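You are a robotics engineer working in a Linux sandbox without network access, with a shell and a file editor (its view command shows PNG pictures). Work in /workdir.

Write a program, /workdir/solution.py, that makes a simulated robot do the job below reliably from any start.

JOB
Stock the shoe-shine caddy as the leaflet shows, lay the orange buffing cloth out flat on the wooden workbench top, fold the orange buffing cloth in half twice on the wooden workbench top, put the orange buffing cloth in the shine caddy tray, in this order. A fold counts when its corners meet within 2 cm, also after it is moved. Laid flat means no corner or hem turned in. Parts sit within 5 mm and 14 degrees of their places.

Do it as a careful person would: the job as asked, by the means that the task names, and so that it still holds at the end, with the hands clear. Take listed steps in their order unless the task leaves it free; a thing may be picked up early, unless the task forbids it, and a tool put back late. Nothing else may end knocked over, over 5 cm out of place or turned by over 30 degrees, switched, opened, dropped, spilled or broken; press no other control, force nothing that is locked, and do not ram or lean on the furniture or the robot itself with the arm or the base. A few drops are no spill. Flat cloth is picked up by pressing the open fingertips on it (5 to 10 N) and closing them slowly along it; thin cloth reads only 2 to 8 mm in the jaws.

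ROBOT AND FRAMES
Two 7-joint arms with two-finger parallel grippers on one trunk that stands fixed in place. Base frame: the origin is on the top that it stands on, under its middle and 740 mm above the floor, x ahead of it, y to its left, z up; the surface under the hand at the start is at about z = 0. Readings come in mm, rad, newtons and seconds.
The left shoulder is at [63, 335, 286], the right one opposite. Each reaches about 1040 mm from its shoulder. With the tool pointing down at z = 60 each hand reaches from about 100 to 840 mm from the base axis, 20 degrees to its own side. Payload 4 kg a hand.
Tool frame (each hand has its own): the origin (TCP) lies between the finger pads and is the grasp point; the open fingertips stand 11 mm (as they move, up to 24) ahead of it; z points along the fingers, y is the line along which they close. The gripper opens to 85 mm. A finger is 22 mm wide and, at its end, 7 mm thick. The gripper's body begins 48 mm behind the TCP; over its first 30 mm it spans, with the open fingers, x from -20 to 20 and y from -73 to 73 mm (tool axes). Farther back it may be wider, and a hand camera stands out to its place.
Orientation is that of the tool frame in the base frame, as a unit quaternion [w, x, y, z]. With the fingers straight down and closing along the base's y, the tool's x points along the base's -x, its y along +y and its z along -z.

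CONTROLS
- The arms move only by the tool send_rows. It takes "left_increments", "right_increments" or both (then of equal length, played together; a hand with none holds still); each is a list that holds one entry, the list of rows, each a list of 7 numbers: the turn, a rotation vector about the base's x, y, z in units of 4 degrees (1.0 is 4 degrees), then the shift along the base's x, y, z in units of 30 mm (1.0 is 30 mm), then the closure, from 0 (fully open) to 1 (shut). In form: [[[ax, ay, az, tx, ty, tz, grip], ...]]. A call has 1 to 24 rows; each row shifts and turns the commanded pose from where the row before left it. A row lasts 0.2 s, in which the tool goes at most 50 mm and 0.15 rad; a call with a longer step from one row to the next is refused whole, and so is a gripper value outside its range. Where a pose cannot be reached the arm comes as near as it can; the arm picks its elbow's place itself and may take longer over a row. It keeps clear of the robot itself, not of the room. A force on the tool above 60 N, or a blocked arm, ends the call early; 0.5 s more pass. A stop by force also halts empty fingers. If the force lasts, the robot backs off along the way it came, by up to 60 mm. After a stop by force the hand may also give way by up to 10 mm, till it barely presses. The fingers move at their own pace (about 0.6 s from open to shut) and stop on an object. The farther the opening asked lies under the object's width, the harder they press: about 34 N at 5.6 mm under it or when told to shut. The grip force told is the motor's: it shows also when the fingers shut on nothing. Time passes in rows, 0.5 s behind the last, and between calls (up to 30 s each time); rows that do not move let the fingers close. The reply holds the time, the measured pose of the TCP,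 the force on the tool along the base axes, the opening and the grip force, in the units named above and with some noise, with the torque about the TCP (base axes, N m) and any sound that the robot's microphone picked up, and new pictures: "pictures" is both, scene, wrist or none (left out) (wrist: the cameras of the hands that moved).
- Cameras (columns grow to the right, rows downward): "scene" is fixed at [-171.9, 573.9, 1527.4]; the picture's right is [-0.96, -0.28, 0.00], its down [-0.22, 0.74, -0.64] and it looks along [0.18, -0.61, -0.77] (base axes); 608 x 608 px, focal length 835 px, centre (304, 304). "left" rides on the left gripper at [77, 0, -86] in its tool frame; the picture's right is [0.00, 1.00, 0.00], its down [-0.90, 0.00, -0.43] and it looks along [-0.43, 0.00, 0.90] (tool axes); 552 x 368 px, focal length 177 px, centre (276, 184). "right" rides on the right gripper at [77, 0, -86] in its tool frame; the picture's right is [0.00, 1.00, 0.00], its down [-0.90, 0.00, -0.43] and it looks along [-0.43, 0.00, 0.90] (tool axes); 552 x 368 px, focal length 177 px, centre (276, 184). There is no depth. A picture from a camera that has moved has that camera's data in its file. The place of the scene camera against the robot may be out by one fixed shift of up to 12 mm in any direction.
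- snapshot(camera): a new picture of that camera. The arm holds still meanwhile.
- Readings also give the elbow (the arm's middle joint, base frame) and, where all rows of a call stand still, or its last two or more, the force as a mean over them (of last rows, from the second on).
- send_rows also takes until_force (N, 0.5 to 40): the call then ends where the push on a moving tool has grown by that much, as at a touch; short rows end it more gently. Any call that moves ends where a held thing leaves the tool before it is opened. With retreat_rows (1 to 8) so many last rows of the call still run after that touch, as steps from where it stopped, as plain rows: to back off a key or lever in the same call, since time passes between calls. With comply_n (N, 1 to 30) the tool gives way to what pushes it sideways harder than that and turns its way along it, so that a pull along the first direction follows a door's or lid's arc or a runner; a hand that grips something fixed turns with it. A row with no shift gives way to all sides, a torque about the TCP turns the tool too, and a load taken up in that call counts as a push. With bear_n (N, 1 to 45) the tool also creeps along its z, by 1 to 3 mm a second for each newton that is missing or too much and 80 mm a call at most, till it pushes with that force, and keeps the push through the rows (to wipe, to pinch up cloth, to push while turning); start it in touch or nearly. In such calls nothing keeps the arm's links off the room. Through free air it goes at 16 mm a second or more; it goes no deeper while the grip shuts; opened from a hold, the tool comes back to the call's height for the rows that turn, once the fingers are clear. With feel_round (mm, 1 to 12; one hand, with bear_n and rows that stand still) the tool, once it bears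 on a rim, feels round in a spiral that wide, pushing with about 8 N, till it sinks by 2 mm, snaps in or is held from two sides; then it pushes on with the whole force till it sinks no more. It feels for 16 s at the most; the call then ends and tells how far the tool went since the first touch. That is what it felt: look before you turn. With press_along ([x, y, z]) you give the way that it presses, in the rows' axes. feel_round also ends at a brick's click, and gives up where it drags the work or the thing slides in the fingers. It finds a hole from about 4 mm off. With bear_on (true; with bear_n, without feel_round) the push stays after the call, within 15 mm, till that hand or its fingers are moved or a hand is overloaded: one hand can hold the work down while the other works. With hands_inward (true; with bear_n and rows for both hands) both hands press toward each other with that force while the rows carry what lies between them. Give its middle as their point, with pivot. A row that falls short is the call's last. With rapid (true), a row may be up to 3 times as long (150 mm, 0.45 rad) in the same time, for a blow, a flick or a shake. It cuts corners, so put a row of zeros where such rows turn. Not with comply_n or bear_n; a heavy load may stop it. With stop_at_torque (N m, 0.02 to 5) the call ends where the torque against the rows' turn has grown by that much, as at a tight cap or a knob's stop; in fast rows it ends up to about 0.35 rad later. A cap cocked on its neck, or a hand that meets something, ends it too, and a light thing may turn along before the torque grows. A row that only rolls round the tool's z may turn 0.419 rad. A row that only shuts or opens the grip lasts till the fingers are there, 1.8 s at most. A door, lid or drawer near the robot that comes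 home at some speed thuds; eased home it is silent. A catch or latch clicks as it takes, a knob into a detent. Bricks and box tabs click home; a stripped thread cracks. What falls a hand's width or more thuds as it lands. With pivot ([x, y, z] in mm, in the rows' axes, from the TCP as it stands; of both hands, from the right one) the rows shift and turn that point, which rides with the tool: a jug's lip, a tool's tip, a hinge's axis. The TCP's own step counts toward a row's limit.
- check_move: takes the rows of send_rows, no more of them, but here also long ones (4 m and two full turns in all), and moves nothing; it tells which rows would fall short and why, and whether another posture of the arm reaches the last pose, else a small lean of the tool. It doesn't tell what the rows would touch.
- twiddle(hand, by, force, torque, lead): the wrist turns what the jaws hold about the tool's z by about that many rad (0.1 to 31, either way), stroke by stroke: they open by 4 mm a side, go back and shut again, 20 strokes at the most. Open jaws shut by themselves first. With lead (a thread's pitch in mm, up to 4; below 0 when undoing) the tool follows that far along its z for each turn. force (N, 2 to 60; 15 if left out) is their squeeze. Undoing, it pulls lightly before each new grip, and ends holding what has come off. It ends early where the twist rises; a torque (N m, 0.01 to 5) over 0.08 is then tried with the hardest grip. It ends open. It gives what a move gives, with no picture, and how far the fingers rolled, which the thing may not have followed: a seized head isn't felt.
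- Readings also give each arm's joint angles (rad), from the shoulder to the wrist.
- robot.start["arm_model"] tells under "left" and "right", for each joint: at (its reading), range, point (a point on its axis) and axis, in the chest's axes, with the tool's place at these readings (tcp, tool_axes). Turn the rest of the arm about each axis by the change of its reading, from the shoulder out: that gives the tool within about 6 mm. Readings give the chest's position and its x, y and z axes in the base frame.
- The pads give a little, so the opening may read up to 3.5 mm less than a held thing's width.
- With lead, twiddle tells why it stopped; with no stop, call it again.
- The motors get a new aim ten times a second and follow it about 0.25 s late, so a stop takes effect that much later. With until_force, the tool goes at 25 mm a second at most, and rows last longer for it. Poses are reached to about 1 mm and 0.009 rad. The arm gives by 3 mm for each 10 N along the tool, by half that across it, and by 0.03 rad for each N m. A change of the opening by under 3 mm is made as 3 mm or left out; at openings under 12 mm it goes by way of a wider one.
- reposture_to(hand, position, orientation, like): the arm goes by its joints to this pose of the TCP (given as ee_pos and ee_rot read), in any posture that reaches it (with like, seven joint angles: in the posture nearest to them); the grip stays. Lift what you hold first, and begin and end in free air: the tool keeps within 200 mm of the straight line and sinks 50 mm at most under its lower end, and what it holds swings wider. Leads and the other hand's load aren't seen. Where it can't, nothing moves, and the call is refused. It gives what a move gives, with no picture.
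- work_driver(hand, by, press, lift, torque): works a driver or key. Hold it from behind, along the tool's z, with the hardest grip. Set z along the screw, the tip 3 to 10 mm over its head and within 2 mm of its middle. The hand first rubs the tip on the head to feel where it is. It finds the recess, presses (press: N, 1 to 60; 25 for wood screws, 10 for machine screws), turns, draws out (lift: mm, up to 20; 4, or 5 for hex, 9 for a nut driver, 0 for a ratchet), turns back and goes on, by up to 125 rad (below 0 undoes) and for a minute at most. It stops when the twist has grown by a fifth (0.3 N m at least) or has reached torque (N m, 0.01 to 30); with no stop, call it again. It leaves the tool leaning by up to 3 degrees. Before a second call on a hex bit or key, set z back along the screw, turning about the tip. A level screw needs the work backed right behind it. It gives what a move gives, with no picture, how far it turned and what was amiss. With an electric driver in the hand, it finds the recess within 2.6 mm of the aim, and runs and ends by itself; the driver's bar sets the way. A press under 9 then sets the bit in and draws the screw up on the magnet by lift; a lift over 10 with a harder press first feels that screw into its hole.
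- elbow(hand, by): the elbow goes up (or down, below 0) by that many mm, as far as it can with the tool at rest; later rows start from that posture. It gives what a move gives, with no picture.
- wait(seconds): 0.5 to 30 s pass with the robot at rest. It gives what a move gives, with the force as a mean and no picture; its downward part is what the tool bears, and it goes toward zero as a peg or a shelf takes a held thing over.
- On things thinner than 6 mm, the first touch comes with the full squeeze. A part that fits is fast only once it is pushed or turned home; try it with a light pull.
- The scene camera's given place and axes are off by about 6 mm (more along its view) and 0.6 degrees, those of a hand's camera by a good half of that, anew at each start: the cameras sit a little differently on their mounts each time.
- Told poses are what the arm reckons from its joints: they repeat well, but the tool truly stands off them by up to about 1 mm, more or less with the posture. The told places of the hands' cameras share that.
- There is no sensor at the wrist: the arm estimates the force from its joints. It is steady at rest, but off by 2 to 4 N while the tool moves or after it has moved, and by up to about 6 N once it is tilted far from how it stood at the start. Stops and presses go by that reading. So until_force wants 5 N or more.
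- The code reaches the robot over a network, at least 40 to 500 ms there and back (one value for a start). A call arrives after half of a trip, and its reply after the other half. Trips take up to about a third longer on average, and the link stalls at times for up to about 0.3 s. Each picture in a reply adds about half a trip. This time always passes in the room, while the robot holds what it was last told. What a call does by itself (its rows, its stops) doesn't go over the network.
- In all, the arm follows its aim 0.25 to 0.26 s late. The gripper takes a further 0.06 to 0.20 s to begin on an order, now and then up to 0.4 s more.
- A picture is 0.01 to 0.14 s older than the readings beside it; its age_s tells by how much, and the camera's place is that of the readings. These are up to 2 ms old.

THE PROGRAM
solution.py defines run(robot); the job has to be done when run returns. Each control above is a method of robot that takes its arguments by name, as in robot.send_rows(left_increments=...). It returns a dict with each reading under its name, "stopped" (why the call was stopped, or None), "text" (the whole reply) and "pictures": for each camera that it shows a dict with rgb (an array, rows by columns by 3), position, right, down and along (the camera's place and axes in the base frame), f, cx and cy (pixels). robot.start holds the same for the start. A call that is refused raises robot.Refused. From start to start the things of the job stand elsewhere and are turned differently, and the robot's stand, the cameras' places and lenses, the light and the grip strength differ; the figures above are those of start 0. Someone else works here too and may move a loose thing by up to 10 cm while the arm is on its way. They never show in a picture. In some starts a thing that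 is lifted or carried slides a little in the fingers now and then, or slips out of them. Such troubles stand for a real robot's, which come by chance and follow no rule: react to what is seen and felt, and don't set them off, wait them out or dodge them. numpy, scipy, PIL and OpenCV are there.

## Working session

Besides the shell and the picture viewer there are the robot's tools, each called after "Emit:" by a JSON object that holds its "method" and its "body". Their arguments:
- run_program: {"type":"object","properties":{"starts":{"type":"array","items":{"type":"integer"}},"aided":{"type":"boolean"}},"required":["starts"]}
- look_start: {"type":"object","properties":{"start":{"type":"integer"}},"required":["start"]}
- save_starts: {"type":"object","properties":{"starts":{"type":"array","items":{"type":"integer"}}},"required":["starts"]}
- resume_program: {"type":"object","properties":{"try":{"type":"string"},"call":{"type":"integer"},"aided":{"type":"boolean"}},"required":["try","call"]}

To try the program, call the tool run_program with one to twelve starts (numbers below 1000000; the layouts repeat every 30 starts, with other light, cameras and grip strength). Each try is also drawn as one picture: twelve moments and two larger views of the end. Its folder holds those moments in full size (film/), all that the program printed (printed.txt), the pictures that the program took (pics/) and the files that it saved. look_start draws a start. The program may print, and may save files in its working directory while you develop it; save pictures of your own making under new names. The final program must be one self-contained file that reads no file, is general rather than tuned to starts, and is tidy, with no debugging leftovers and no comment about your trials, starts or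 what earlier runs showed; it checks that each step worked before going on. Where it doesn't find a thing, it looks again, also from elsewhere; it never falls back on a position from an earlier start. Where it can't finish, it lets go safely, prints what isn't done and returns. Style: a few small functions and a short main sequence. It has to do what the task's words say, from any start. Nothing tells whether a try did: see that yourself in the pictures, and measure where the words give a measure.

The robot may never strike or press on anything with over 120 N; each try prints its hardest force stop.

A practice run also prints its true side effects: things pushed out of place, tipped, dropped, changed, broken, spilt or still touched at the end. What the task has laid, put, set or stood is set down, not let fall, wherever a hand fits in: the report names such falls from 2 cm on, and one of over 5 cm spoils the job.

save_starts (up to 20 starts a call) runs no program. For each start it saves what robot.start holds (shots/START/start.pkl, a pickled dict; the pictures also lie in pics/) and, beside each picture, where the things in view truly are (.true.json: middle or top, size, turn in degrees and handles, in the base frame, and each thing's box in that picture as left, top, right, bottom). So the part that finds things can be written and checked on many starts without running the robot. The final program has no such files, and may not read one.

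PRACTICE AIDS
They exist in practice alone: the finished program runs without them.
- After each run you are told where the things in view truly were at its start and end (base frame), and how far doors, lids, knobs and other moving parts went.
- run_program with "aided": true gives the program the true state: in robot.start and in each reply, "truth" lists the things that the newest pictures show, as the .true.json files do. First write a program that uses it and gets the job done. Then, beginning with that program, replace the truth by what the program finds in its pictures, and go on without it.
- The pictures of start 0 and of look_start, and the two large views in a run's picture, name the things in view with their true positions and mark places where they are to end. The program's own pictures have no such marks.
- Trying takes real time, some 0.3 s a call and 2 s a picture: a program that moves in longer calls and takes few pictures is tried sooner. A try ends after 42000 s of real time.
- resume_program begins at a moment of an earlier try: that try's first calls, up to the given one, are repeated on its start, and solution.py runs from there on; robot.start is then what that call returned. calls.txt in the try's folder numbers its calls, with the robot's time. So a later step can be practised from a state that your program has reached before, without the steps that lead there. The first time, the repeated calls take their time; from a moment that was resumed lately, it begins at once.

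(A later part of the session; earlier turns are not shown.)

```bash
cd /workdir/dev; cat p5_cloth.py
```

```text
# ---------------------------------------------------------------- seeing the cloth

SHORT, LONG = 294.0, 315.0
CLOTH = (SHORT * LONG) ** 0.5
FOLD_BIAS, FOLD_LINE, DRAG1, DRAG2 = 4.0, SHORT, 40, 50


def cloth_outline(view, bench):
    """The largest orange patch on the bench, as evenly spaced points that run anticlockwise round it."""
    orange = cv2.GaussianBlur(view.at((view.tones[..., 0] - bench.wood[0]) * view.free, PLAN.points), (0, 0), 0.6) > 0.15
    mask = largest_patch(ndimage.binary_opening(orange & (bench.clear > -25), iterations=2))
    if mask.sum() * PLAN.cell ** 2 < 0.05 * CLOTH ** 2:
        return None
    contour = max(cv2.findContours(mask.astype(np.uint8), cv2.RETR_EXTERNAL, cv2.CHAIN_APPROX_NONE)[0], key=len)
    ring = PLAN.place(ndimage.gaussian_filter1d(contour[:, 0].astype(float), 1.0, axis=0, mode='wrap'))
    run = np.r_[0, np.cumsum(np.linalg.norm(np.roll(ring, -1, 0) - ring, axis=1))]
    even = np.arange(0, run[-1], 2.0)
    ring = np.stack([np.interp(even, run[:-1], ring[:, k], period=run[-1]) for k in range(3)], 1)
    return ring if area_of(ring) > 0 else ring[::-1]


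def area_of(ring):
    return np.cross(ring, np.roll(ring, -1, 0))[:, 2].sum() / 2


def tips_of(ring):
    """The outline's points that stick out: where each is, its inward bearing and how like a corner it is."""
    def opening(near, far):
        ahead, behind = np.roll(ring, -far, 0) - np.roll(ring, -near, 0), np.roll(ring, far, 0) - np.roll(ring, near, 0)
        return np.arctan2(np.cross(ahead, behind)[:, 2], (ahead * behind).sum(1)) % (2 * np.pi), ahead

    sharp = opening(0, 12)[0]
    (short, ahead), (long, _) = opening(4, 16), opening(4, 36)
    picks = np.flatnonzero((sharp == ndimage.minimum_filter1d(sharp, 21, mode='wrap')) & (sharp < 2.6))
    likeness = np.exp(-((short - np.pi / 2) / 0.45) ** 2) * (0.5 + 0.5 * np.exp(-((long - np.pi / 2) / 0.3) ** 2))
    return [(ring[k], bearing(ahead[k]) + short[k] / 2, likeness[k] + 0.3 * (np.pi - sharp[k])) for k in picks]


def side_of(ring, a, b, reach):
    """The straight line, as a point and a direction, that the outline follows from near a to near b."""
    way = unit(b - a)
    share, off = (ring - a) @ way / np.linalg.norm(b - a), (ring - a) @ np.cross(UP, way)
    near = ring[(abs(off) < reach) & (abs(share - 0.5) < 0.42)]
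    if len(near) < 15:
        return a, way
    return near.mean(0), np.linalg.svd(near - near.mean(0), full_matrices=False)[2][0]


class Sheet:
    """The cloth's outline, with the four-sided figure that fits it and how far the two differ."""

    def __init__(self, ring):
        corners = np.array([at_height(p, 3) for p in cv2.boxPoints(cv2.minAreaRect(ring[:, :2].astype(np.float32)))])
        corners = corners if area_of(corners) > 0 else corners[::-1]
        for reach in (30, 14, 8):
            sides = [side_of(ring, corners[k - 1], corners[k], reach) for k in range(4)]
            corners = np.array([p + d * np.cross(q - p, e)[2] / (np.cross(d, e)[2] + 1e-9)
                                for (p, d), (q, e) in zip(sides, sides[1:] + sides[:1])])
        edges = np.roll(corners, -1, 0) - corners
        self.ring, self.corners, self.middle = ring, corners, ring.mean(0)
        self.share, self.sides = area_of(ring) / CLOTH ** 2, np.linalg.norm(edges, axis=1)
        self.blunt = np.linalg.norm(ring - corners[:, None], axis=-1).min(1)
        off = abs(np.cross(unit(edges), ring[:, None] - corners)[..., 2])
        self.ragged = np.array([off[off.argmin(1) == k, k].max(initial=0) for k in range(4)])
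        self.lacking = min(np.tile([SHORT, LONG], 2) - self.sides, np.tile([LONG, SHORT], 2) - self.sides, key=np.linalg.norm)

    def is_whole(self, lacking):
        """Whether the outline is that of the whole cloth, with no side shorter by more than that."""
        return self.lacking.max() < lacking and self.lacking.min() > -15 and max(*self.blunt, *self.ragged) < 5 + lacking / 4

    def side(self, k):
        return self.corners[[k, (k + 1) % 4]]

    def hems(self):
        """The sides that look like a whole hem between two corners."""
        return [self.side(k) for k in range(4) if SHORT - 30 < self.sides[k] < LONG + 12 and self.ragged[k] < 12
                and max(self.blunt[k], self.blunt[(k + 1) % 4]) < 10]

    def edge(self, way):
        """The two ends of the side that faces that way."""
        return self.side(((self.corners + np.roll(self.corners, -1, 0)) @ way).argmax())


def find_cloth(hands, bench, guess):
    """Looks down on the cloth from over its middle."""
    left, right = hands
    stand_by(left)
    others = [bench.middle + [0, y, 0] for y in (0, -200, 200)]
    for _ in range(6):
        point = at_height(guess, 440)
        swing(right, *right.eased(point, pointing(bearing(point - right.shoulder) + np.pi), bench.solids)[:2])
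        ring = cloth_outline(right.look(), bench)
        if ring is not None and np.linalg.norm((ring.mean(0) - point)[:2]) < 60:
            return Sheet(ring)
        if ring is None and not others:
            break
        guess = others.pop(0) if ring is None else ring.mean(0)
    raise Unfinished('the cloth is not to be seen')


# ---------------------------------------------------------------- carrying the cloth

class Pinch:
    """A place to pinch: the point, the bearing of the ridge into the cloth and the opening to start from.

    Slant is the angle between the ridge and the cloth's trail when it is laid; leeway lists other turns that will do.
    If a way is given, one finger stays on the point and the other comes up to it along that way.
    """

    def __init__(self, edge, inward, inset, gap, slant=np.pi / 2, leeway=(), way=0 * UP):
        self.point = at_height(edge, 1) + inset * heading(inward)
        self.inward, self.gap, self.slant, self.turns, self.slide = inward, gap, slant, np.r_[0, leeway], way * gap / 2


class Carry:
    """A way to move the cloth: each hand's poses, from over its pinch, through the pinch, along its track."""

    def __init__(self, merit, *holds):
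        self.merit, self.gap = merit, holds[0][1].gap
        self.poses = {hand: (pos, rot) for hand, _, pos, rot in holds}
        self.slides = np.array([pinch.slide @ rot[1, :, 1] for _, pinch, _, rot in holds])
        self.lane, self.slack, self.worth = None, 0, 0

    def at(self, k, up=0.0):
        return {hand: (pos[k] + UP * up, rot[k]) for hand, (pos, rot) in self.poses.items()}

    def rest(self, first):
        return [self.at(k) for k in range(first, len(next(iter(self.poses.values()))[0]))]

    def widen(self, by, first):
        (a, _), (b, _) = self.poses.values()
        step = unit((a - b)[first:] * [1, 1, 0]) * by / 2
        a[first:] += step
        b[first:] -= step


def pinch_poses(hand, pinch, yaws, solids):
    """For each yaw, the best pose in which the fingertips stand on the cloth, and its merit."""
    pitches = np.array([0, 0.2, -0.2, 0.4, -0.4, 0.6, -0.6])
    rot = pointing(yaws[:, None], pitches)
    pos = pinch.point - tip_ahead(pinch.gap) * rot[..., 2] + times(11 * abs(np.sin(pitches)) + 1, UP)
    room = np.min([hand.room(pos + UP * up - pinch.slide, rot, pinch.gap, solids) for up in (0, 80)], axis=0)
    merit = np.where(room > 6, np.minimum(room, 25) - 50 * abs(pitches), -np.inf)
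    best = np.arange(len(yaws)), merit.argmax(1)
    return pos[best], rot[best], merit[best]


def holds_for(hand, pinch, track, solids, other=None):
    """A hand's best ways to pinch and then to follow a track (points, turns of the cloth there).

    Other is the pinch and the track of the other hand, to which this one leaves room.
    """
    turns = np.tile(pinch.turns, 2)
    yaws = pinch.inward + turns + np.repeat([0, np.pi], len(pinch.turns))
    beside = [Solid(other[0].point + UP * 230, [60, 0, 170])] if other else []
    pos, rot, merit = pinch_poses(hand, pinch, yaws, solids + beside)
    kept = merit > -np.inf
    yaws, pos, rot, merit = yaws[kept], pos[kept], rot[kept], (merit - 25 * abs(turns))[kept]
    if not kept.any():
        return pos, rot, merit
    points, others = (np.r_[[at_height(job[0].point, HOVER)], job[1][0]] for job in ((pinch, track), other or (pinch, track)))
    beside = [Solid(others[:, None, None] + UP * 230, [60, 0, 170])] if other else []
    way = hand.eased(points, pointing(yaws[:, None] + np.r_[0, track[1]]), solids + beside, tip_ahead(0), 20)
    pos, rot, room = np.insert(way[0], 1, pos, axis=1), np.insert(way[1], 1, rot, axis=1), way[2].min(1)
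    unwinds = abs(np.diff(hand.posture(pos, rot)[1][..., 6])).max(1) > np.pi
    leaning = np.arccos(-rot[..., 2, 2].clip(-1, 1))
    merit = np.where((room > 5) & ~unwinds, merit + np.minimum(room, 25) - 20 * (leaning.mean(1) + leaning[:, -1]), -np.inf)
    best = [k for k in np.argsort(-merit)[:4] if merit[k] > -np.inf]
    return pos[best], rot[best], merit[best]


def carries_for(hands, pinches, tracks, solids):
    """The ways in which one hand for each pinch can take it along its track."""
    jobs, found, gap = list(zip(pinches, tracks)), [], pinches[0].gap
    if len(jobs) == 1:
        return [Carry(merit, (hand, pinches[0], pos, rot)) for hand in hands for pos, rot, merit in zip(
            *holds_for(hand, *jobs[0], solids + [other.at_rest() for other in hands if other is not hand]))]
    for first, second in (hands, hands[::-1]):
        if unit(first.shoulder - second.shoulder) @ unit(tracks[0][0][-1] - tracks[1][0][-1]) < -0.3:
            continue
        a = holds_for(first, *jobs[0], solids, jobs[1])
        b = holds_for(second, *jobs[1], solids, jobs[0]) if len(a[2]) else a
        if len(b[2]):
            room = apart(first.balls(a[0][:, None], a[1][:, None], gap), second.balls(b[0], b[1], gap)).min(-1)
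            merit = a[2][:, None] + b[2] + 0.6 * np.minimum(room, 70)
            i, j = np.unravel_index(np.where(room > 15, merit, -np.inf).argmax(), merit.shape)
            if room[i, j] > 15:
                found.append(Carry(merit[i, j], (first, pinches[0], a[0][i], a[1][i]), (second, pinches[1], b[0][j], b[1][j])))
    return found


def touches_for(hands, pinches, solids):
    return carries_for(hands, pinches, [(pinch.point[None] + 60 * UP, [0]) for pinch in pinches], solids)


def ease_of(hands, choices, solids):
    """The merit of the best of these choices of pinches."""
    return max([carry.merit for pinches in choices for carry in touches_for(hands, pinches, solids)], default=-np.inf)


def lanes_on(bench, length, width):
    """Places to lay cloth, as (merit, frame): it is drawn in along the frame's x and its held edge ends at the origin."""
    sheet = np.array([(x, y, 0) for x in np.linspace(-length, 0, 9) for y in np.linspace(-width / 2, width / 2, 9)])
    centres = PLAN.points[::5, ::5].reshape(-1, 3)
    away = np.linalg.norm(centres - bench.middle, axis=1)
    centres, away = (values[(away < 260) & (PLAN.at(bench.clear, centres) > 60)] for values in (centres, away))
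    found = []
    for yaw in np.arange(24) * np.pi / 12:
        ends = centres + length / 2 * heading(yaw)
        room, run_up = (PLAN.at(bench.clear, ends[:, None] + sheet @ turn(UP * yaw).T - back * heading(yaw)).min(1)
                        for back in (0, 70))
        merit = 1.5 * np.minimum(room, 30) + 0.3 * np.clip(run_up, -70, 10) - 0.05 * away
        for _ in range(5):
            best = merit.argmax()
            if room[best] > 0:
                found.append((merit[best], Frame(*ends[best, :2], yaw)))
            merit[np.linalg.norm(ends - ends[best], axis=1) < 45] = -1e3
    return found


def trailing(hang, drag=0):
    """The way, in a lane's frame, that lays hanging cloth out flat. Its hem touches down at a glancing angle."""
    path = [[-hang - 70, 0, hang + 18], [-hang - 15, 0, hang - 15], [-0.5 * hang - 15, 0, 0.45 * hang], [-25, 0, 22]]
    return np.r_[np.subtract(path, [drag, 0, 0]), [[0, 0, 7]]]


def tracks_to(lane, pinches, laying, span):
    """How the pinches, the left one first, lift the cloth and lay it in the lane; and how far it swings."""
    laying, left, right = lane.world(laying), pinches[0].point, pinches[-1].point
    middle, over, high = at_height((left + right) / 2, 0), at_height(laying[0], 0), UP * (laying[0, 2] + 10)
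    centres = np.r_[[middle + 40 * UP, middle + high, (middle + over) / 2 + high], laying]
    shares, tracks = np.interp(np.arange(len(centres)), [1, 3], [0, 1]), []
    widths = np.interp(np.arange(len(centres)), [0, 2], [np.linalg.norm(left - right), span])
    swung = wrapped(lane.yaw + np.pi / 2 - bearing(left - right)) if len(pinches) == 2 else 0
    for side, pinch in zip((1, -1), pinches):
        turned = swung + wrapped(lane.yaw + np.pi + side * pinch.slant - pinch.inward - swung)
        across = heading(lane.yaw + np.pi / 2 + (shares - 1) * swung)
        tracks.append((centres + side * times(widths / 2, across), shares * turned))
    return tracks, swung


def carries_to(lanes, hands, pinches, laying, span, bench):
    """The ways to lay the cloth in these lanes. Those on which the hanging cloth would brush something count less."""
    found = []
    for (merit, lane), order in product(lanes, [pinches, pinches[::-1]][:len(pinches)]):
        tracks, swung = tracks_to(lane, order, laying, span)
        twist = sum(max(0, abs(turns[-1] - swung) - 0.8) for _, turns in tracks) * (len(tracks) - 1)
        swept = np.linspace(tracks[0][0][1:], tracks[-1][0][1:], 7)
        brushing = max(0, 45 - PLAN.at(bench.headroom, np.linspace(swept[:, :-1], swept[:, 1:], 5)).min())
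        if abs(swung) < 1.9:
            for carry in carries_for(hands, order, tracks, bench.solids):
                carry.merit, carry.lane = carry.merit + merit - 8 * abs(swung) - 15 * twist - brushing, lane
                found.append(carry)
    return found


def get_ready(hands, carries):
    """Takes the hands over the pinches of the best carry that the arms can follow, and returns it."""
    for carry in sorted(carries, key=lambda carry: -carry.merit)[:5]:
        stand_by(hands[hands[0] in carry.poses])
        if all(swing(hand, *carry.at(0)[hand]) for hand in hands if hand in carry.poses) and can_move(*carry.rest(1)):
            return carry
        for hand in hands[::-1]:
            stand_by(hand)
    return None


def holds_cloth(hand):
    return hand.opening == 0 and 0.6 < hand.gap < 25


def press_on(carry):
    """Sets the open fingertips on the cloth. Returns whether they got there."""
    for hand in carry.poses:
        hand.opening = carry.gap
    over, near = ({hand: (pos - slide * rot[:, 1], rot) for (hand, (pos, rot)), slide in zip(carry.at(1, up).items(), carry.slides)}
                  for up in (80, 5))
    return move(over) and move(near, step=20) and grip(list(carry.poses), carry.gap, rows=4, bear_n=8)


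def pinch_up(carry):
    """Presses the open fingertips on the cloth, shuts them and lifts a little."""
    if press_on(carry):
        grip(list(carry.poses), 0, int(carry.gap / 6), carry.slides, bear_n=8)
        move(carry.at(1, up=15), step=10)


def let_go(carry, solids, smoothing):
    """Opens the fingers and goes up. To smooth, they open with their tips on the cloth, which undoes the pinch."""
    hands = list(carry.poses)
    if smoothing:
        grip(hands, 0, rows=4, bear_n=6)
        grip(hands, carry.gap, 7, -carry.slides, bear_n=6)
    else:
        grip(hands, 36, rows=3)
    shift(hands, UP * 40, step=10)
    move({hand: hand.eased(at_height(hand.pos, HOVER), hand.rot, solids, gap=hand.opening)[:2] for hand in hands})


def tauten(carry, slack):
    """Draws the hands apart till the cloth between them is straight, and widens the rest of the carry to match."""
    a, b = carry.poses
    way, before = unit((a.pos - b.pos) * [1, 1, 0]), a.force - b.force
    move({a: (a.pos + way * slack / 2, a.rot), b: (b.pos - way * slack / 2, b.rot)}, step=2.5, until_force=7)
    pull = max(0.0, (before - a.force + b.force) @ way / 2)
    carry.widen((a.pos - b.pos - carry.at(5)[a][0] + carry.at(5)[b][0]) @ way - 0.6 * pull, 5)


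def lay_down(carry, solids, smoothing=False):
    """From the pinch on: lifts the cloth, lets it come to rest, lays it and lets go. Returns whether it stayed in hand."""
    hands = list(carry.poses)
    done = all(holds_cloth(hand) for hand in hands) and move(*carry.rest(2)[:4], step=24)
    if done and carry.slack:
        tauten(carry, carry.slack)
    done = done and move(carry.at(5)) and grip(hands, 0, rows=5)
    note('hang', carry)
    done = done and move(carry.at(6), step=12) and move(*carry.rest(7), step=18)
    if not done and any(holds_cloth(hand) and hand.pos[2] > 70 for hand in hands):
        move(carry.rest(2)[-2], carry.rest(2)[-1], step=24)
    let_go(carry, solids, smoothing and done)
    return done


# ---------------------------------------------------------------- spreading, folding and putting away

def fold_line(corners, way):
    """The pinches at the two ends of the line along which a flat cloth is folded, to be laid along that way."""
    k = ((corners + np.roll(corners, -1, 0)) @ way).argmax()
    ahead_right, ahead_left, back_left, back_right = np.roll(corners, -k, 0)
    back = FOLD_BIAS * unit(back_left + back_right - ahead_left - ahead_right)
    left, right = (ahead_left + back_left) / 2 + back, (ahead_right + back_right) / 2 + back
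    return [Pinch(left, bearing(right - left), 14, 36), Pinch(right, bearing(left - right), 14, 36)]


def spreading_lanes(hands, bench):
    """The lanes in which the whole cloth has room, and in which both hands can then reach a fold line."""
    found = []
    for merit, lane in lanes_on(bench, CLOTH + 6, CLOTH + 6):
        corners = lane.world(CLOTH / 2 * np.array([[0, -1, 0], [0, 1, 0], [-2, 1, 0], [-2, -1, 0]]))
        ease = [ease_of(hands, [fold_line(corners, way)], bench.solids) for way in lane.axes.T[:2]]
        found.append((merit + 0.3 * max(ease) + 0.2 * max(min(ease), 0), Frame(*lane.world([-15, 0, 0])[:2], lane.yaw)))
    return [lane for lane in sorted(found, key=lambda lane: -lane[0])[:24] if lane[0] > -np.inf]


def nearness(points, others):
    return sum(np.linalg.norm((point - other)[:2]) < 70 for point in points for other in others)


def hem_spreads(hands, bench, lanes, sheet, last):
    """The ways to hang the cloth up by the ends of a whole hem, best by one that was not held last."""
    found = []
    for a, b in sheet.hems():
        along, length = unit(b - a), np.linalg.norm(b - a)
        pinches = [Pinch(corner + 38 * way, bearing(along) + np.pi / 2, 11 if sheet.share > 0.7 else 20, 34, 0, way=way)
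                   for corner, way in ((a, along), (b, -along))]
        laying = trailing((LONG if length < CLOTH else SHORT) - 18)
        for carry in carries_to(lanes, hands, pinches, laying, length - 82, bench):
            carry.merit, carry.slack = carry.merit - 60 * nearness((a, b), last), 30
            found.append(carry)
    return found


def tip_spreads(hands, bench, lanes, tips, last):
    """The ways to hang the cloth up by two tips, best by two next corners, that were not the last ones held."""
    def worth(pair):
        span = np.linalg.norm(pair[0][0] - pair[1][0])
        again = nearness([tip[0] for tip in pair], last)
        return pair[0][2] + pair[1][2] + min(span, 270) / 150 - max(span - 320, 0) / 50 - 0.4 * again ** 2

    found = []
    for pair in sorted(combinations(tips, 2), key=worth, reverse=True)[:5]:
        pinches = [Pinch(point, inward, 24, 44, np.pi / 4, (-0.5, 0.5)) for point, inward, _ in pair]
        span = np.linalg.norm(pinches[0].point - pinches[1].point)
        if span > 120 and worth(pair) > 1.8 and not (found and 100 * worth(pair) + 230 < max(carry.merit for carry in found)):
            for carry in carries_to(lanes, hands, pinches, trailing(280), 250, bench):
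                carry.merit, carry.slack, carry.worth = carry.merit + 100 * worth(pair), 295 - min(span, 238), worth(pair)
                carry.widen(min(span, 238) - 250, 3)
                found.append(carry)
    return found


def drags(hands, bench, tips):
    """The ways to lift a heap by one tip and trail it out."""
    path = np.array([[-380, 0, 390], [-350, 0, 350], [-210, 0, 200], [-30, 0, 25], [0, 0, 7]])
    lanes, found = sorted(lanes_on(bench, 400, 200), key=lambda lane: -lane[0])[:16], []
    for point, inward, likeness in sorted(tips, key=lambda tip: -tip[2])[:3]:
        for carry in carries_to(lanes, hands, [Pinch(point, inward, 26, 44, 0, (-0.8, 0.8))], path, 0, bench):
            carry.merit += 100 * likeness + 40 * abs(np.sin(carry.lane.yaw))
            found.append(carry)
    return found


def tug(hands, bench, a, b):
    """Sets the shut fingertips on the ends of a hem and strokes outward, which draws the pleats between them out."""
    along = unit(b - a)
    for inset in (13, 40):
        spots = [Pinch(corner + inset * np.cross(UP, along), bearing(way), 16, 0, leeway=np.array([1, -1, 2]) * np.pi / 4)
                 for corner, way in ((a, along), (b, -along))]
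        carry = get_ready(hands, touches_for(hands, spots, bench.solids))
        if carry:
            pair = list(carry.poses)
            if press_on(carry):
                move({hand: (hand.pos - 13 * heading(spot.inward), hand.rot) for hand, spot in zip(pair, spots)}, step=2.5, bear_n=6)
            shift(pair, UP * 30, step=8)
            move(carry.at(0))
            return True
    return False


def next_carry(hands, bench, lanes, sheet, last, shares):
    """Gets the hands ready for the move that is likeliest to open the cloth further.

    Last holds the places where the cloth was let go, shares how open it was after each of the spreads since the last drag.
    """
    tips = tips_of(sheet.ring)
    if len(last) == 1:  # what trails farthest behind one hand is a corner
        far = max(tips, key=lambda tip: np.linalg.norm(tip[0] - last[0]))
        tips = [(point, inward, likeness + 0.6 * (point is far[0])) for point, inward, likeness in tips]
    if len(shares) > 2 and max(shares[-2:]) < min(shares[-3] + 0.05, 0.75):  # a fold is pinched along: take the top layer alone
        return get_ready(hands, drags(hands, bench, [(sheet.middle - 26 * heading(k), k, 0) for k in range(3)]))
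    squared = sheet.share > 0.74 or len(sheet.hems()) == 2 and len(shares) == 1
    return (squared and get_ready(hands, hem_spreads(hands, bench, lanes, sheet, last))
            or sheet.share > 0.29 and get_ready(hands, tip_spreads(hands, bench, lanes, tips, last))
            or get_ready(hands, drags(hands, bench, tips)))


def flatten(hands, bench, lanes, sheet, last=()):
    """Spreads and smooths the cloth till its outline is that of the whole square."""
    shares, tugs = [], 0
    for _ in range(24):
        note('flat', sheet)
        if sheet.is_whole(8):
            return sheet
        place = sheet.middle
        if tugs and sheet.is_whole(30) and tug(hands, bench, *sheet.side(sheet.lacking.argmax())):
            tugs -= 1
        else:
            shares.append(sheet.share)
            carry = next_carry(hands, bench, lanes, sheet, last, shares)
            if not carry:
                raise Unfinished('no edge of the cloth is within reach')
            pinch_up(carry)
            note('carry', carry)
            if lay_down(carry, bench.solids, smoothing=True):
                place = carry.lane.world([-CLOTH / 2, 0, 0])
            last = [pos for pos, _ in carry.at(-1).values()]
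            shares, tugs = shares if len(last) == 2 else [], 2 if carry.slides.any() else 0
        sheet = find_cloth(hands, bench, place)
    raise Unfinished('the cloth does not lie flat')


def fold_once(hands, bench, sheet):
    """Lifts the cloth by its middle line and lays it doubled. Returns the lane in which it lies."""
    found = []
    for merit, lane in lanes_on(bench, CLOTH / 2, CLOTH + 6):
        ease = ease_of(hands, [cross_line(lane.world([10, 0, 0]), lane.world([-140, 0, 0]))], bench.solids)
        pinches = fold_line(sheet.corners, lane.axes[:, 0])
        span = np.linalg.norm(pinches[0].point - pinches[1].point)
        if ease > -np.inf and abs(wrapped(lane.yaw + np.pi / 2 - bearing(pinches[0].point - pinches[1].point))) < 1:
            found += carries_to([(merit + 0.6 * ease - 4 * abs(span + 28 - FOLD_LINE), lane)], hands, pinches, trailing(134, DRAG1), span, bench)
    carry = get_ready(hands, found)
    if carry:
        pinch_up(carry)
        note('carry', carry)
        lay_down(carry, bench.solids)
    return carry and carry.lane


def cross_line(crease, hems):
    """The pinches at the two ends of the line across the folded cloth, wide enough to gather both layers."""
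    return [Pinch(crease, bearing(hems - crease), 15, 72), Pinch(hems, bearing(crease - hems), 20, 72)]


def reach_of_ends(hand, bench, along):
    """How far the strip's two ends lie from the fingertips, ahead and back along it."""
    ring = cloth_outline(hand.look(), bench)
    if ring is None:
        return 0, 0
    ring = ring - hand.pos - tip_ahead(hand.gap) * hand.rot[:, 2]
    ends = (ring @ along)[abs(ring @ np.cross(UP, along)) < 30]
    return (np.percentile(ends, 85), -np.percentile(ends, 15)) if len(ends) else (0, 0)


def fold_again(hands, bench, sheet, to_crease):
    """Raises a ridge through both layers across the strip's middle, lifts it and lays it. Returns the lane."""
    hand, crease, hems = hands[1], sheet.edge(to_crease), sheet.edge(-to_crease)
    along, middle = unit(crease[1] - crease[0] + hems[0] - hems[1]), 0.45 * crease.mean(0) + 0.55 * hems.mean(0)
    lanes = [(merit + ease_of([hand], [[Pinch(lane.origin, lane.yaw + np.pi / 2, 0, 56)]], bench.solids), lane)
             for merit, lane in lanes_on(bench, CLOTH / 2 + DRAG2, CLOTH / 2 + 20)]
    carry = get_ready(hands, [carry for side in (1, -1) for carry in carries_to(
        [lane for lane in lanes if lane[0] > -np.inf], [hand], [Pinch(middle, bearing(along) + side * np.pi / 2, 0, 50)],
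        trailing(120, DRAG2), 0, bench)])
    if not carry:
        return None
    for tries in range(3):
        pinch_up(carry)
        ahead, back = reach_of_ends(hand, bench, along)
        note('ridge', carry, ahead, back)
        if tries == 2 or (hand.gap > 3.7 and abs(ahead - back) < 7):
            break
        move(carry.at(1, up=7), step=10)
        grip([hand], 40, rows=3)
        carry.gap = 40
        carry.poses[hand][0][1:3] += along * np.clip((ahead - back) / 2, -15, 15)
    hang = np.clip((ahead + back) / 2, 85, 130)
    carry.poses[hand][0][5:] += (trailing(hang, DRAG2) - trailing(120, DRAG2)) @ carry.lane.axes.T
    lay_down(carry, bench.solids)
    return carry.lane


def put_in_tray(hands, bench, sheet, to_crease):
    """Takes the folded cloth by its last crease and draws it over the tray's rim onto the tray's floor."""
    a, b = sheet.edge(to_crease)
    inward, tray = np.cross(UP, unit(b - a)), bench.caddy.world([0, 36, 0])
    path = np.array([[-255, 0, 188], [-175, 0, 142], [-95, 0, 100], [-45, 0, 52], [0, 0, 30]])
    lanes = [(0, Frame(*(tray + 44 * heading(yaw))[:2], yaw)) for yaw in bench.caddy.yaw + np.array([0, np.pi, -np.pi / 2])]
    found = carries_to(lanes, hands, [Pinch((a + b) / 2 + 42 * inward, bearing(a - b), 0, 52, way=inward)], path, 0, bench)
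    carry = get_ready(hands, found)
    if not carry:
        raise Unfinished('the hand cannot take the cloth to the tray')
    pinch_up(carry)
    note('carry', carry)
    return lay_down(carry, bench.solids)
```

```bash
cd /workdir/dev; cat x_cloth.py x_spy.py res.sh mkc.sh mk.sh mks.sh
```

```text
NPIC = [0]; STAGE = ['flat']; CTX = {}
def spread_of(K): return round(max(np.linalg.norm(a - b) for a, b in combinations(K, 2)))
def true_cloth(): c = SPY[0].T['orange buffing cloth']; return c, np.array(c['own_corners'], float)
def peek(tag, point, outward):
    hands, bench = CTX['hands'], CTX['bench']; r = hands[1]; r.opening = OPEN
    pos, rot, room = r.eased(at_height(point + 25 * outward, 55), pointing(bearing(-outward), 0.3), bench.solids)
    if room > 5 and travel(r, (pos, rot), bench.solids):
        v = r.look(); DATA.append(dict(tag=tag, t=SPY[0].t, K=true_cloth()[1], views=[(v.picture, v.pos, v.rot, v.gap)]))
    move({r: r.eased(at_height(r.pos, HOVER), r.rot, bench.solids)[:2]})
def note(tag, x, *more):
    spy = SPY[0]
    if tag in ('parts', 'close', 'near', 'held', 'down', 'felt') or (tag == 'plan' and not isinstance(x, str)): return note_stock(tag, x, *more)
    if tag == 'plan': CTX['plan'] = x; return
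    if isinstance(x, Carry):
        hs = list(x.poses)
        if tag in ('hang', 'laid'):
            if STAGE[0] == 'flat': return
            hs[-1].look(); K = true_cloth()[1]; tip = np.mean([h.pos + 24 * h.rot[:, 2] for h in hs], 0)
            return log('   ', tag, r0((K - tip) @ x.lane.axes), 'gaps', [h.gap for h in hs], spread_of(K))
        log(f'  {tag} {"hem" if x.slides.any() else ""} t{spy.t:.0f}', ''.join(h.side[0] for h in hs), 'lane', r0(x.lane.origin[:2]), r0(np.degrees(x.lane.yaw)), 'm', round(x.merit), 'w', round(x.worth, 1), 'gaps', [h.gap for h in hs], r0(more) or '')
        return
    c, K = true_cloth(); NPIC[0] += 1; pic = spy.last['pictures']['right']; r = CTX['hands'][1]; V = View(pic, r.pos, r.rot, r.gap, r.mount)
    DATA.append(dict(tag=tag, t=spy.t, K=K, ring=x.ring, open=c['lies_open'], views=[(pic, r.pos, r.rot, r.gap)]))
    ctr = x.middle; n = 260; k = 1.9 if x.share > 0.35 or tag == 'flat' else 1.0
    I, J = np.meshgrid(np.arange(n), np.arange(n)); X = np.stack([ctr[0] + (n / 2 - J) * k, ctr[1] + (n / 2 - I) * k, I * 0 + ctr[2]], -1)
    im = sample(pic['rgb'], V.project(X))[:, :, ::-1].copy(); px = lambda p: (int(round(n / 2 - (p[1] - ctr[1]) / k)), int(round(n / 2 - (p[0] - ctr[0]) / k)))
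    for q in K: cv2.circle(im, px(q), 2, (255, 0, 0), -1)
    cv2.putText(im, f'{NPIC[0]}{tag}', (4, 252), 0, .7, (255, 255, 255), 2); cv2.imwrite(f'top_{NPIC[0]:02d}{tag}.png', im)
    t = f'{NPIC[0]} {tag} t{spy.t:.0f} share {x.share:.2f} ' + (f'sides {r0(x.sides)} blunt {x.blunt.max():.0f} rag {x.ragged.max():.0f} ' if x.share > 0.8 or tag != 'flat' else '') + f'| open {c["lies_open"]} top {c["top_z"]:.0f}'
    if tag == 'flat': log(t, r0(np.linalg.norm(K - np.roll(K, -1, 0), axis=1)), r0(K[:, 2]) if x.share > 0.8 else '')
    else: L = more[0].local(K); log(t, r0(L), 'spread', spread_of(K) if tag != 'f1' else sorted(round(np.linalg.norm(a - b)) for a, b in combinations(K, 2))[:2])
def relay(carry, solids):
    """lays twice without letting go: first with the fingers pointing back"""
    hands = list(carry.poses); roll = turn(0.5 * carry.lane.axes[:, 1])
    rolled = [{h: (p + 24 * R[:, 2] - 24 * (roll @ R)[:, 2] + 3 * UP, roll @ R) for h, (p, R) in g.items()} for g in carry.rest(7)]
    if all(holds_cloth(h) for h in hands) and move(*carry.rest(2)[:4], step=24) and grip(hands, 0, rows=5):
        note('hang', carry)
        if min(h.room(*g[h], 0, solids) for g in rolled for h in hands) > 5 and can_move(carry.at(6), *rolled):
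            move(carry.at(6), step=12); move(*rolled, step=18); log('    rolled'); note('laid', carry)
            move(carry.at(-1, 30), step=15); move(carry.at(-1, 150), carry.at(5), step=20); grip(hands, 0, rows=5); note('hang', carry)
        move(carry.at(6), step=12); move(*carry.rest(7), step=18); note('laid', carry)
    let_go(carry, solids, False)
def fold_two_hands(hands, bench, sheet, to_crease):
    pinches = cross_line(sheet.edge(to_crease).mean(0), sheet.edge(-to_crease).mean(0))
    lanes = [(merit + 0.5 * ease_of(hands[1:], [[Pinch(lane.world([-25, 0, 0]), lane.yaw + np.pi / 2, 0, 56)]], bench.solids), lane) for merit, lane in lanes_on(bench, CLOTH / 2 + DRAG2, CLOTH / 2 + 20)]
    carry = get_ready(hands, carries_to([l for l in lanes if l[0] > -np.inf], hands, pinches, trailing(115, DRAG2), np.linalg.norm(pinches[0].point - pinches[1].point), bench))
    if carry: pinch_up(carry); note('carry', carry); relay(carry, bench.solids); return carry.lane
def fold_one_hand(hands, bench, sheet, to_crease, gap):
    hand, crease, hems = hands[1], sheet.edge(to_crease), sheet.edge(-to_crease)
    along, middle = unit(crease[1] - crease[0] + hems[0] - hems[1]), 0.42 * crease.mean(0) + 0.58 * hems.mean(0)
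    lanes = [(merit + ease_of([hand], [[Pinch(lane.world([-25, 0, 0]), lane.yaw + np.pi / 2, 0, 56)]], bench.solids), lane) for merit, lane in lanes_on(bench, CLOTH / 2 + DRAG2, CLOTH / 2 + 20)]
    carry = get_ready(hands, [c for side in (1, -1) for c in carries_to([l for l in lanes if l[0] > -np.inf], hands, [Pinch(middle, bearing(along) + side * np.pi / 2, 0, gap)], trailing(150 - gap / 2, DRAG2), 0, bench)])
    if carry: pinch_up(carry); note('carry', carry); relay(carry, bench.solids); return carry.lane
def tray_look(hands, bench):
    r = hands[1]; T = bench.caddy.world([0, 36, 18]); stand_by(hands[0]); swing(r, *r.eased(T + [30, -30, 300], pointing(2.2), bench.solids)[:2]); r.look()
    note('f3', Sheet(np.concatenate([np.linspace(*bench.caddy.world([[*a, 20], [*b, 20]]), 50) for a, b in (((-99, -63), (99, -63)), ((99, -63), (99, 135)), ((99, 135), (-99, 135)), ((-99, 135), (-99, -63)))])), bench.caddy)
def run(robot):
    global FOLD_BIAS, FOLD_LINE
    spy = Spy(robot); hands = [Hand(spy, s) for s in ('left', 'right')]; bench = None
    try:
        bench = survey(hands); T = spy.T; CTX.update(hands=hands, bench=bench); seed = int(T['caddy leaflet']['centre'][0] + 3 * T['caddy leaflet']['centre'][1])
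        bench.furnish(bench.leaflet, [Part(k, np.array(T[TRUE[k.name]]['centre']) - UP * k.length / 2, UP) for k in KINDS if TRUE[k.name] in T])
        lanes = spreading_lanes(hands, bench); log('lanes', round(spy.t), [(round(m), *r0(l.origin[:2]), r0(np.degrees(l.yaw))) for m, l in lanes[:5]], len(lanes))
        sheet = flatten(hands, bench, lanes, find_cloth(hands, bench, bench.middle))
        for k in range(3):
            STAGE[0] = 'f1'; FOLD_BIAS, FOLD_LINE = (0, 4, 8)[(seed + k) % 3], (SHORT, LONG)[(seed // 3 + k) % 2]; log('fold1 bias', FOLD_BIAS, 'line', FOLD_LINE)
            lane = fold_once(hands, bench, sheet); sheet = find_cloth(hands, bench, lane.world([-70, 0, 0])); note('f1', sheet, lane)
            if k == 2 or spy.t > 720: break
            STAGE[0] = 'flat'; sheet = flatten(hands, bench, lanes, sheet, sheet.edge(lane.axes[:, 0]))
        way = lane.axes[:, 0]; c = sheet.edge(-way)[0]; peek('p1', c, unit(c - sheet.middle))
        STAGE[0] = 'f2'; lane = seed % 2 and fold_two_hands(hands, bench, sheet, way) or fold_one_hand(hands, bench, sheet, way, 70)
        sheet = find_cloth(hands, bench, lane.world([-60, 0, 0])); note('f2', sheet, lane)
        c = true_cloth()[1].mean(0); peek('p2', c, unit(at_height(c - sheet.middle, 0)))
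        put_in_tray(hands, bench, sheet, lane.axes[:, 0]); tray_look(hands, bench)
    except Exception:
        import traceback; log(traceback.format_exc()[-400:])
    if bench: pickle.dump((DATA, hands[1].mount, bench.wood, [*bench.caddy.origin[:2], bench.caddy.yaw]), open('data.pkl', 'wb'))


# ---- dev only: truth bookkeeping, logging
import pickle, sys
LOG = open('log.txt', 'w', buffering=1); CALLS = open('moves.txt', 'w', buffering=1); SPY = []; DATA = []; LIMIT = [1300]
def log(*a): print(*a, file=LOG); print('#', *a, file=CALLS)
def r0(x): return np.round(np.asarray(x, float)).astype(int).tolist()
def r1(x): return np.round(np.asarray(x, float), 1).tolist()
class Spy:
    def __init__(s, robot):
        s.r = robot; s.start = robot.start; s.Refused = robot.Refused; s.T = {}; s.t = 0; s.n = 0; s.note(robot.start); SPY.append(s)
    def note(s, rep):
        for t in rep.get('truth') or []: s.T[t['name']] = t
        s.t = rep.get('time_s', s.t); s.last = rep
        for l in rep['text'].split('\n'):
            if l and not l.startswith(('time_s', 'left_', 'right_', 'chest', 'taken', 'left joints', 'right joints', 'stops so far', 'hardest press')) and 'changed by as much' not in l and 'every row' not in l:
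                log('  !', s.t, l.replace('out of reach, approached as far as the arm can', 'short')[:170])
        return rep
    def __getattr__(s, name):
        def call(**k):
            try: rep = s.note(getattr(s.r, name)(**k))
            except s.Refused as e: log('  ! refused', name, str(e)[:150]); raise
            if s.t > LIMIT[0]: LIMIT[0] = 1e9; raise Unfinished('dev time limit')
            s.n += 1; f = sys._getframe(1); who = []
            while f and len(who) < 2:
                if f.f_code.co_name not in ('send', 'move', 'grip', 'shift', '<listcomp>', '<genexpr>'): who.append(f.f_code.co_name)
                f = f.f_back
            hs = [h for h in ('left', 'right') if (h + '_increments' in k or k.get('hand') == h) and h + '_ee_pos' in rep]
            print(s.n, s.t, '<'.join(who), name[:4], {a: b for a, b in k.items() if np.isscalar(b) and a != 'hand'} or '', 'STOP' if rep.get('stopped') else '',
                  *[f"{h[0]}{r1(rep[h + '_ee_pos'])} F{r0(rep[h + '_contact_force'])} g{rep[h + '_finger_gap']} q{r1(rep[h + '_joint angles'])}" for h in hs], file=CALLS)
            return rep
        return call
TRUE = dict(zip([k.name for k in KINDS], ('black polish tin', 'tan polish tin', 'leather cream bottle', 'polish dauber')))
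def part_error(p):
    if p is None: return None
    t = SPY[0].T.get(TRUE[p.kind.name]); c = p.at(p.kind.length / 2); tilt = round(float(np.degrees(arccos(p.axis[2]))))
    return (p.kind.name[:3], r1(c - t['centre']), tilt, t['tilt']) if t else (p.kind.name[:3], r0(c), tilt)
def note_stock(tag, *a):
    spy = SPY[0]
    if tag in ('parts', 'close', 'near', 'held'):
        log(tag, round(spy.t), *[part_error(p) for p in a[0]], r1(np.multiply(a[2:], 100)) or '')
        DATA.append(dict(tag=tag, t=spy.t, parts=[p and (p.kind.name, p.foot, p.axis) for p in a[0]], T=dict(spy.T), views=[(v.picture, v.pos, v.rot, v.gap) for v in a[1]]))
    elif tag == 'plan': log(' plan', round(spy.t), r0(np.degrees(a[0][:2])), a[0][2], 'take z', r1(a[1][1][:, 2]), 'give z', r1(a[2][1][:, 2]), 'y', r1(a[2][1][:, 1]), 'high', r0(a[3][0][0][2]))
    else: log(' ', tag, round(spy.t), r1(a[0]))
#!/bin/bash
# res.sh NNN [scale] [grep] : logs and top views (one row a start) of a run
cd /workdir; date; for d in $(ls -d runs/$1_* | sort -t t -k3 -n); do echo "== $d"; grep -E "${3:-.}" $d/log.txt | cut -c1-190; done
python3 - $1 ${2:-0.6} <<'PY'
import sys,glob,cv2,numpy as np
rows=[]
for d in sorted(glob.glob(f'runs/{sys.argv[1]}_*'),key=lambda d:int(d.split('start')[1])):
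    ims=[cv2.imread(f) for f in sorted(glob.glob(d+'/top_*.png'))][-11:]
    if not ims: continue
    h=max(i.shape[0] for i in ims);r=np.hstack([np.pad(i,((0,h-i.shape[0]),(0,2),(0,0))) for i in ims]);cv2.putText(r,d.split('start')[1],(4,26),0,1,(0,255,0),2);rows.append(r)
W=max(r.shape[1] for r in rows);M=np.vstack([np.pad(r,((0,2),(0,W-r.shape[1]),(0,0))) for r in rows]);k=float(sys.argv[2])
cv2.imwrite('view/a.jpg',cv2.resize(M,None,fx=k,fy=k,interpolation=cv2.INTER_AREA),[1,88])
PY
cd /workdir/dev; ./mk.sh p0_head p1_view p2_arm p3_find p4_stock p5_cloth x_spy x_cloth
#!/bin/bash
cd /workdir/dev; F=""; for f in "$@"; do F="$F $f.py"; done; cat $F > ../solution.py; python3 -m py_compile ../solution.py; date
#!/bin/bash
cd /workdir/dev; ./mk.sh p0_head p1_view p2_arm p3_find p4_stock x_spy x_stock
```

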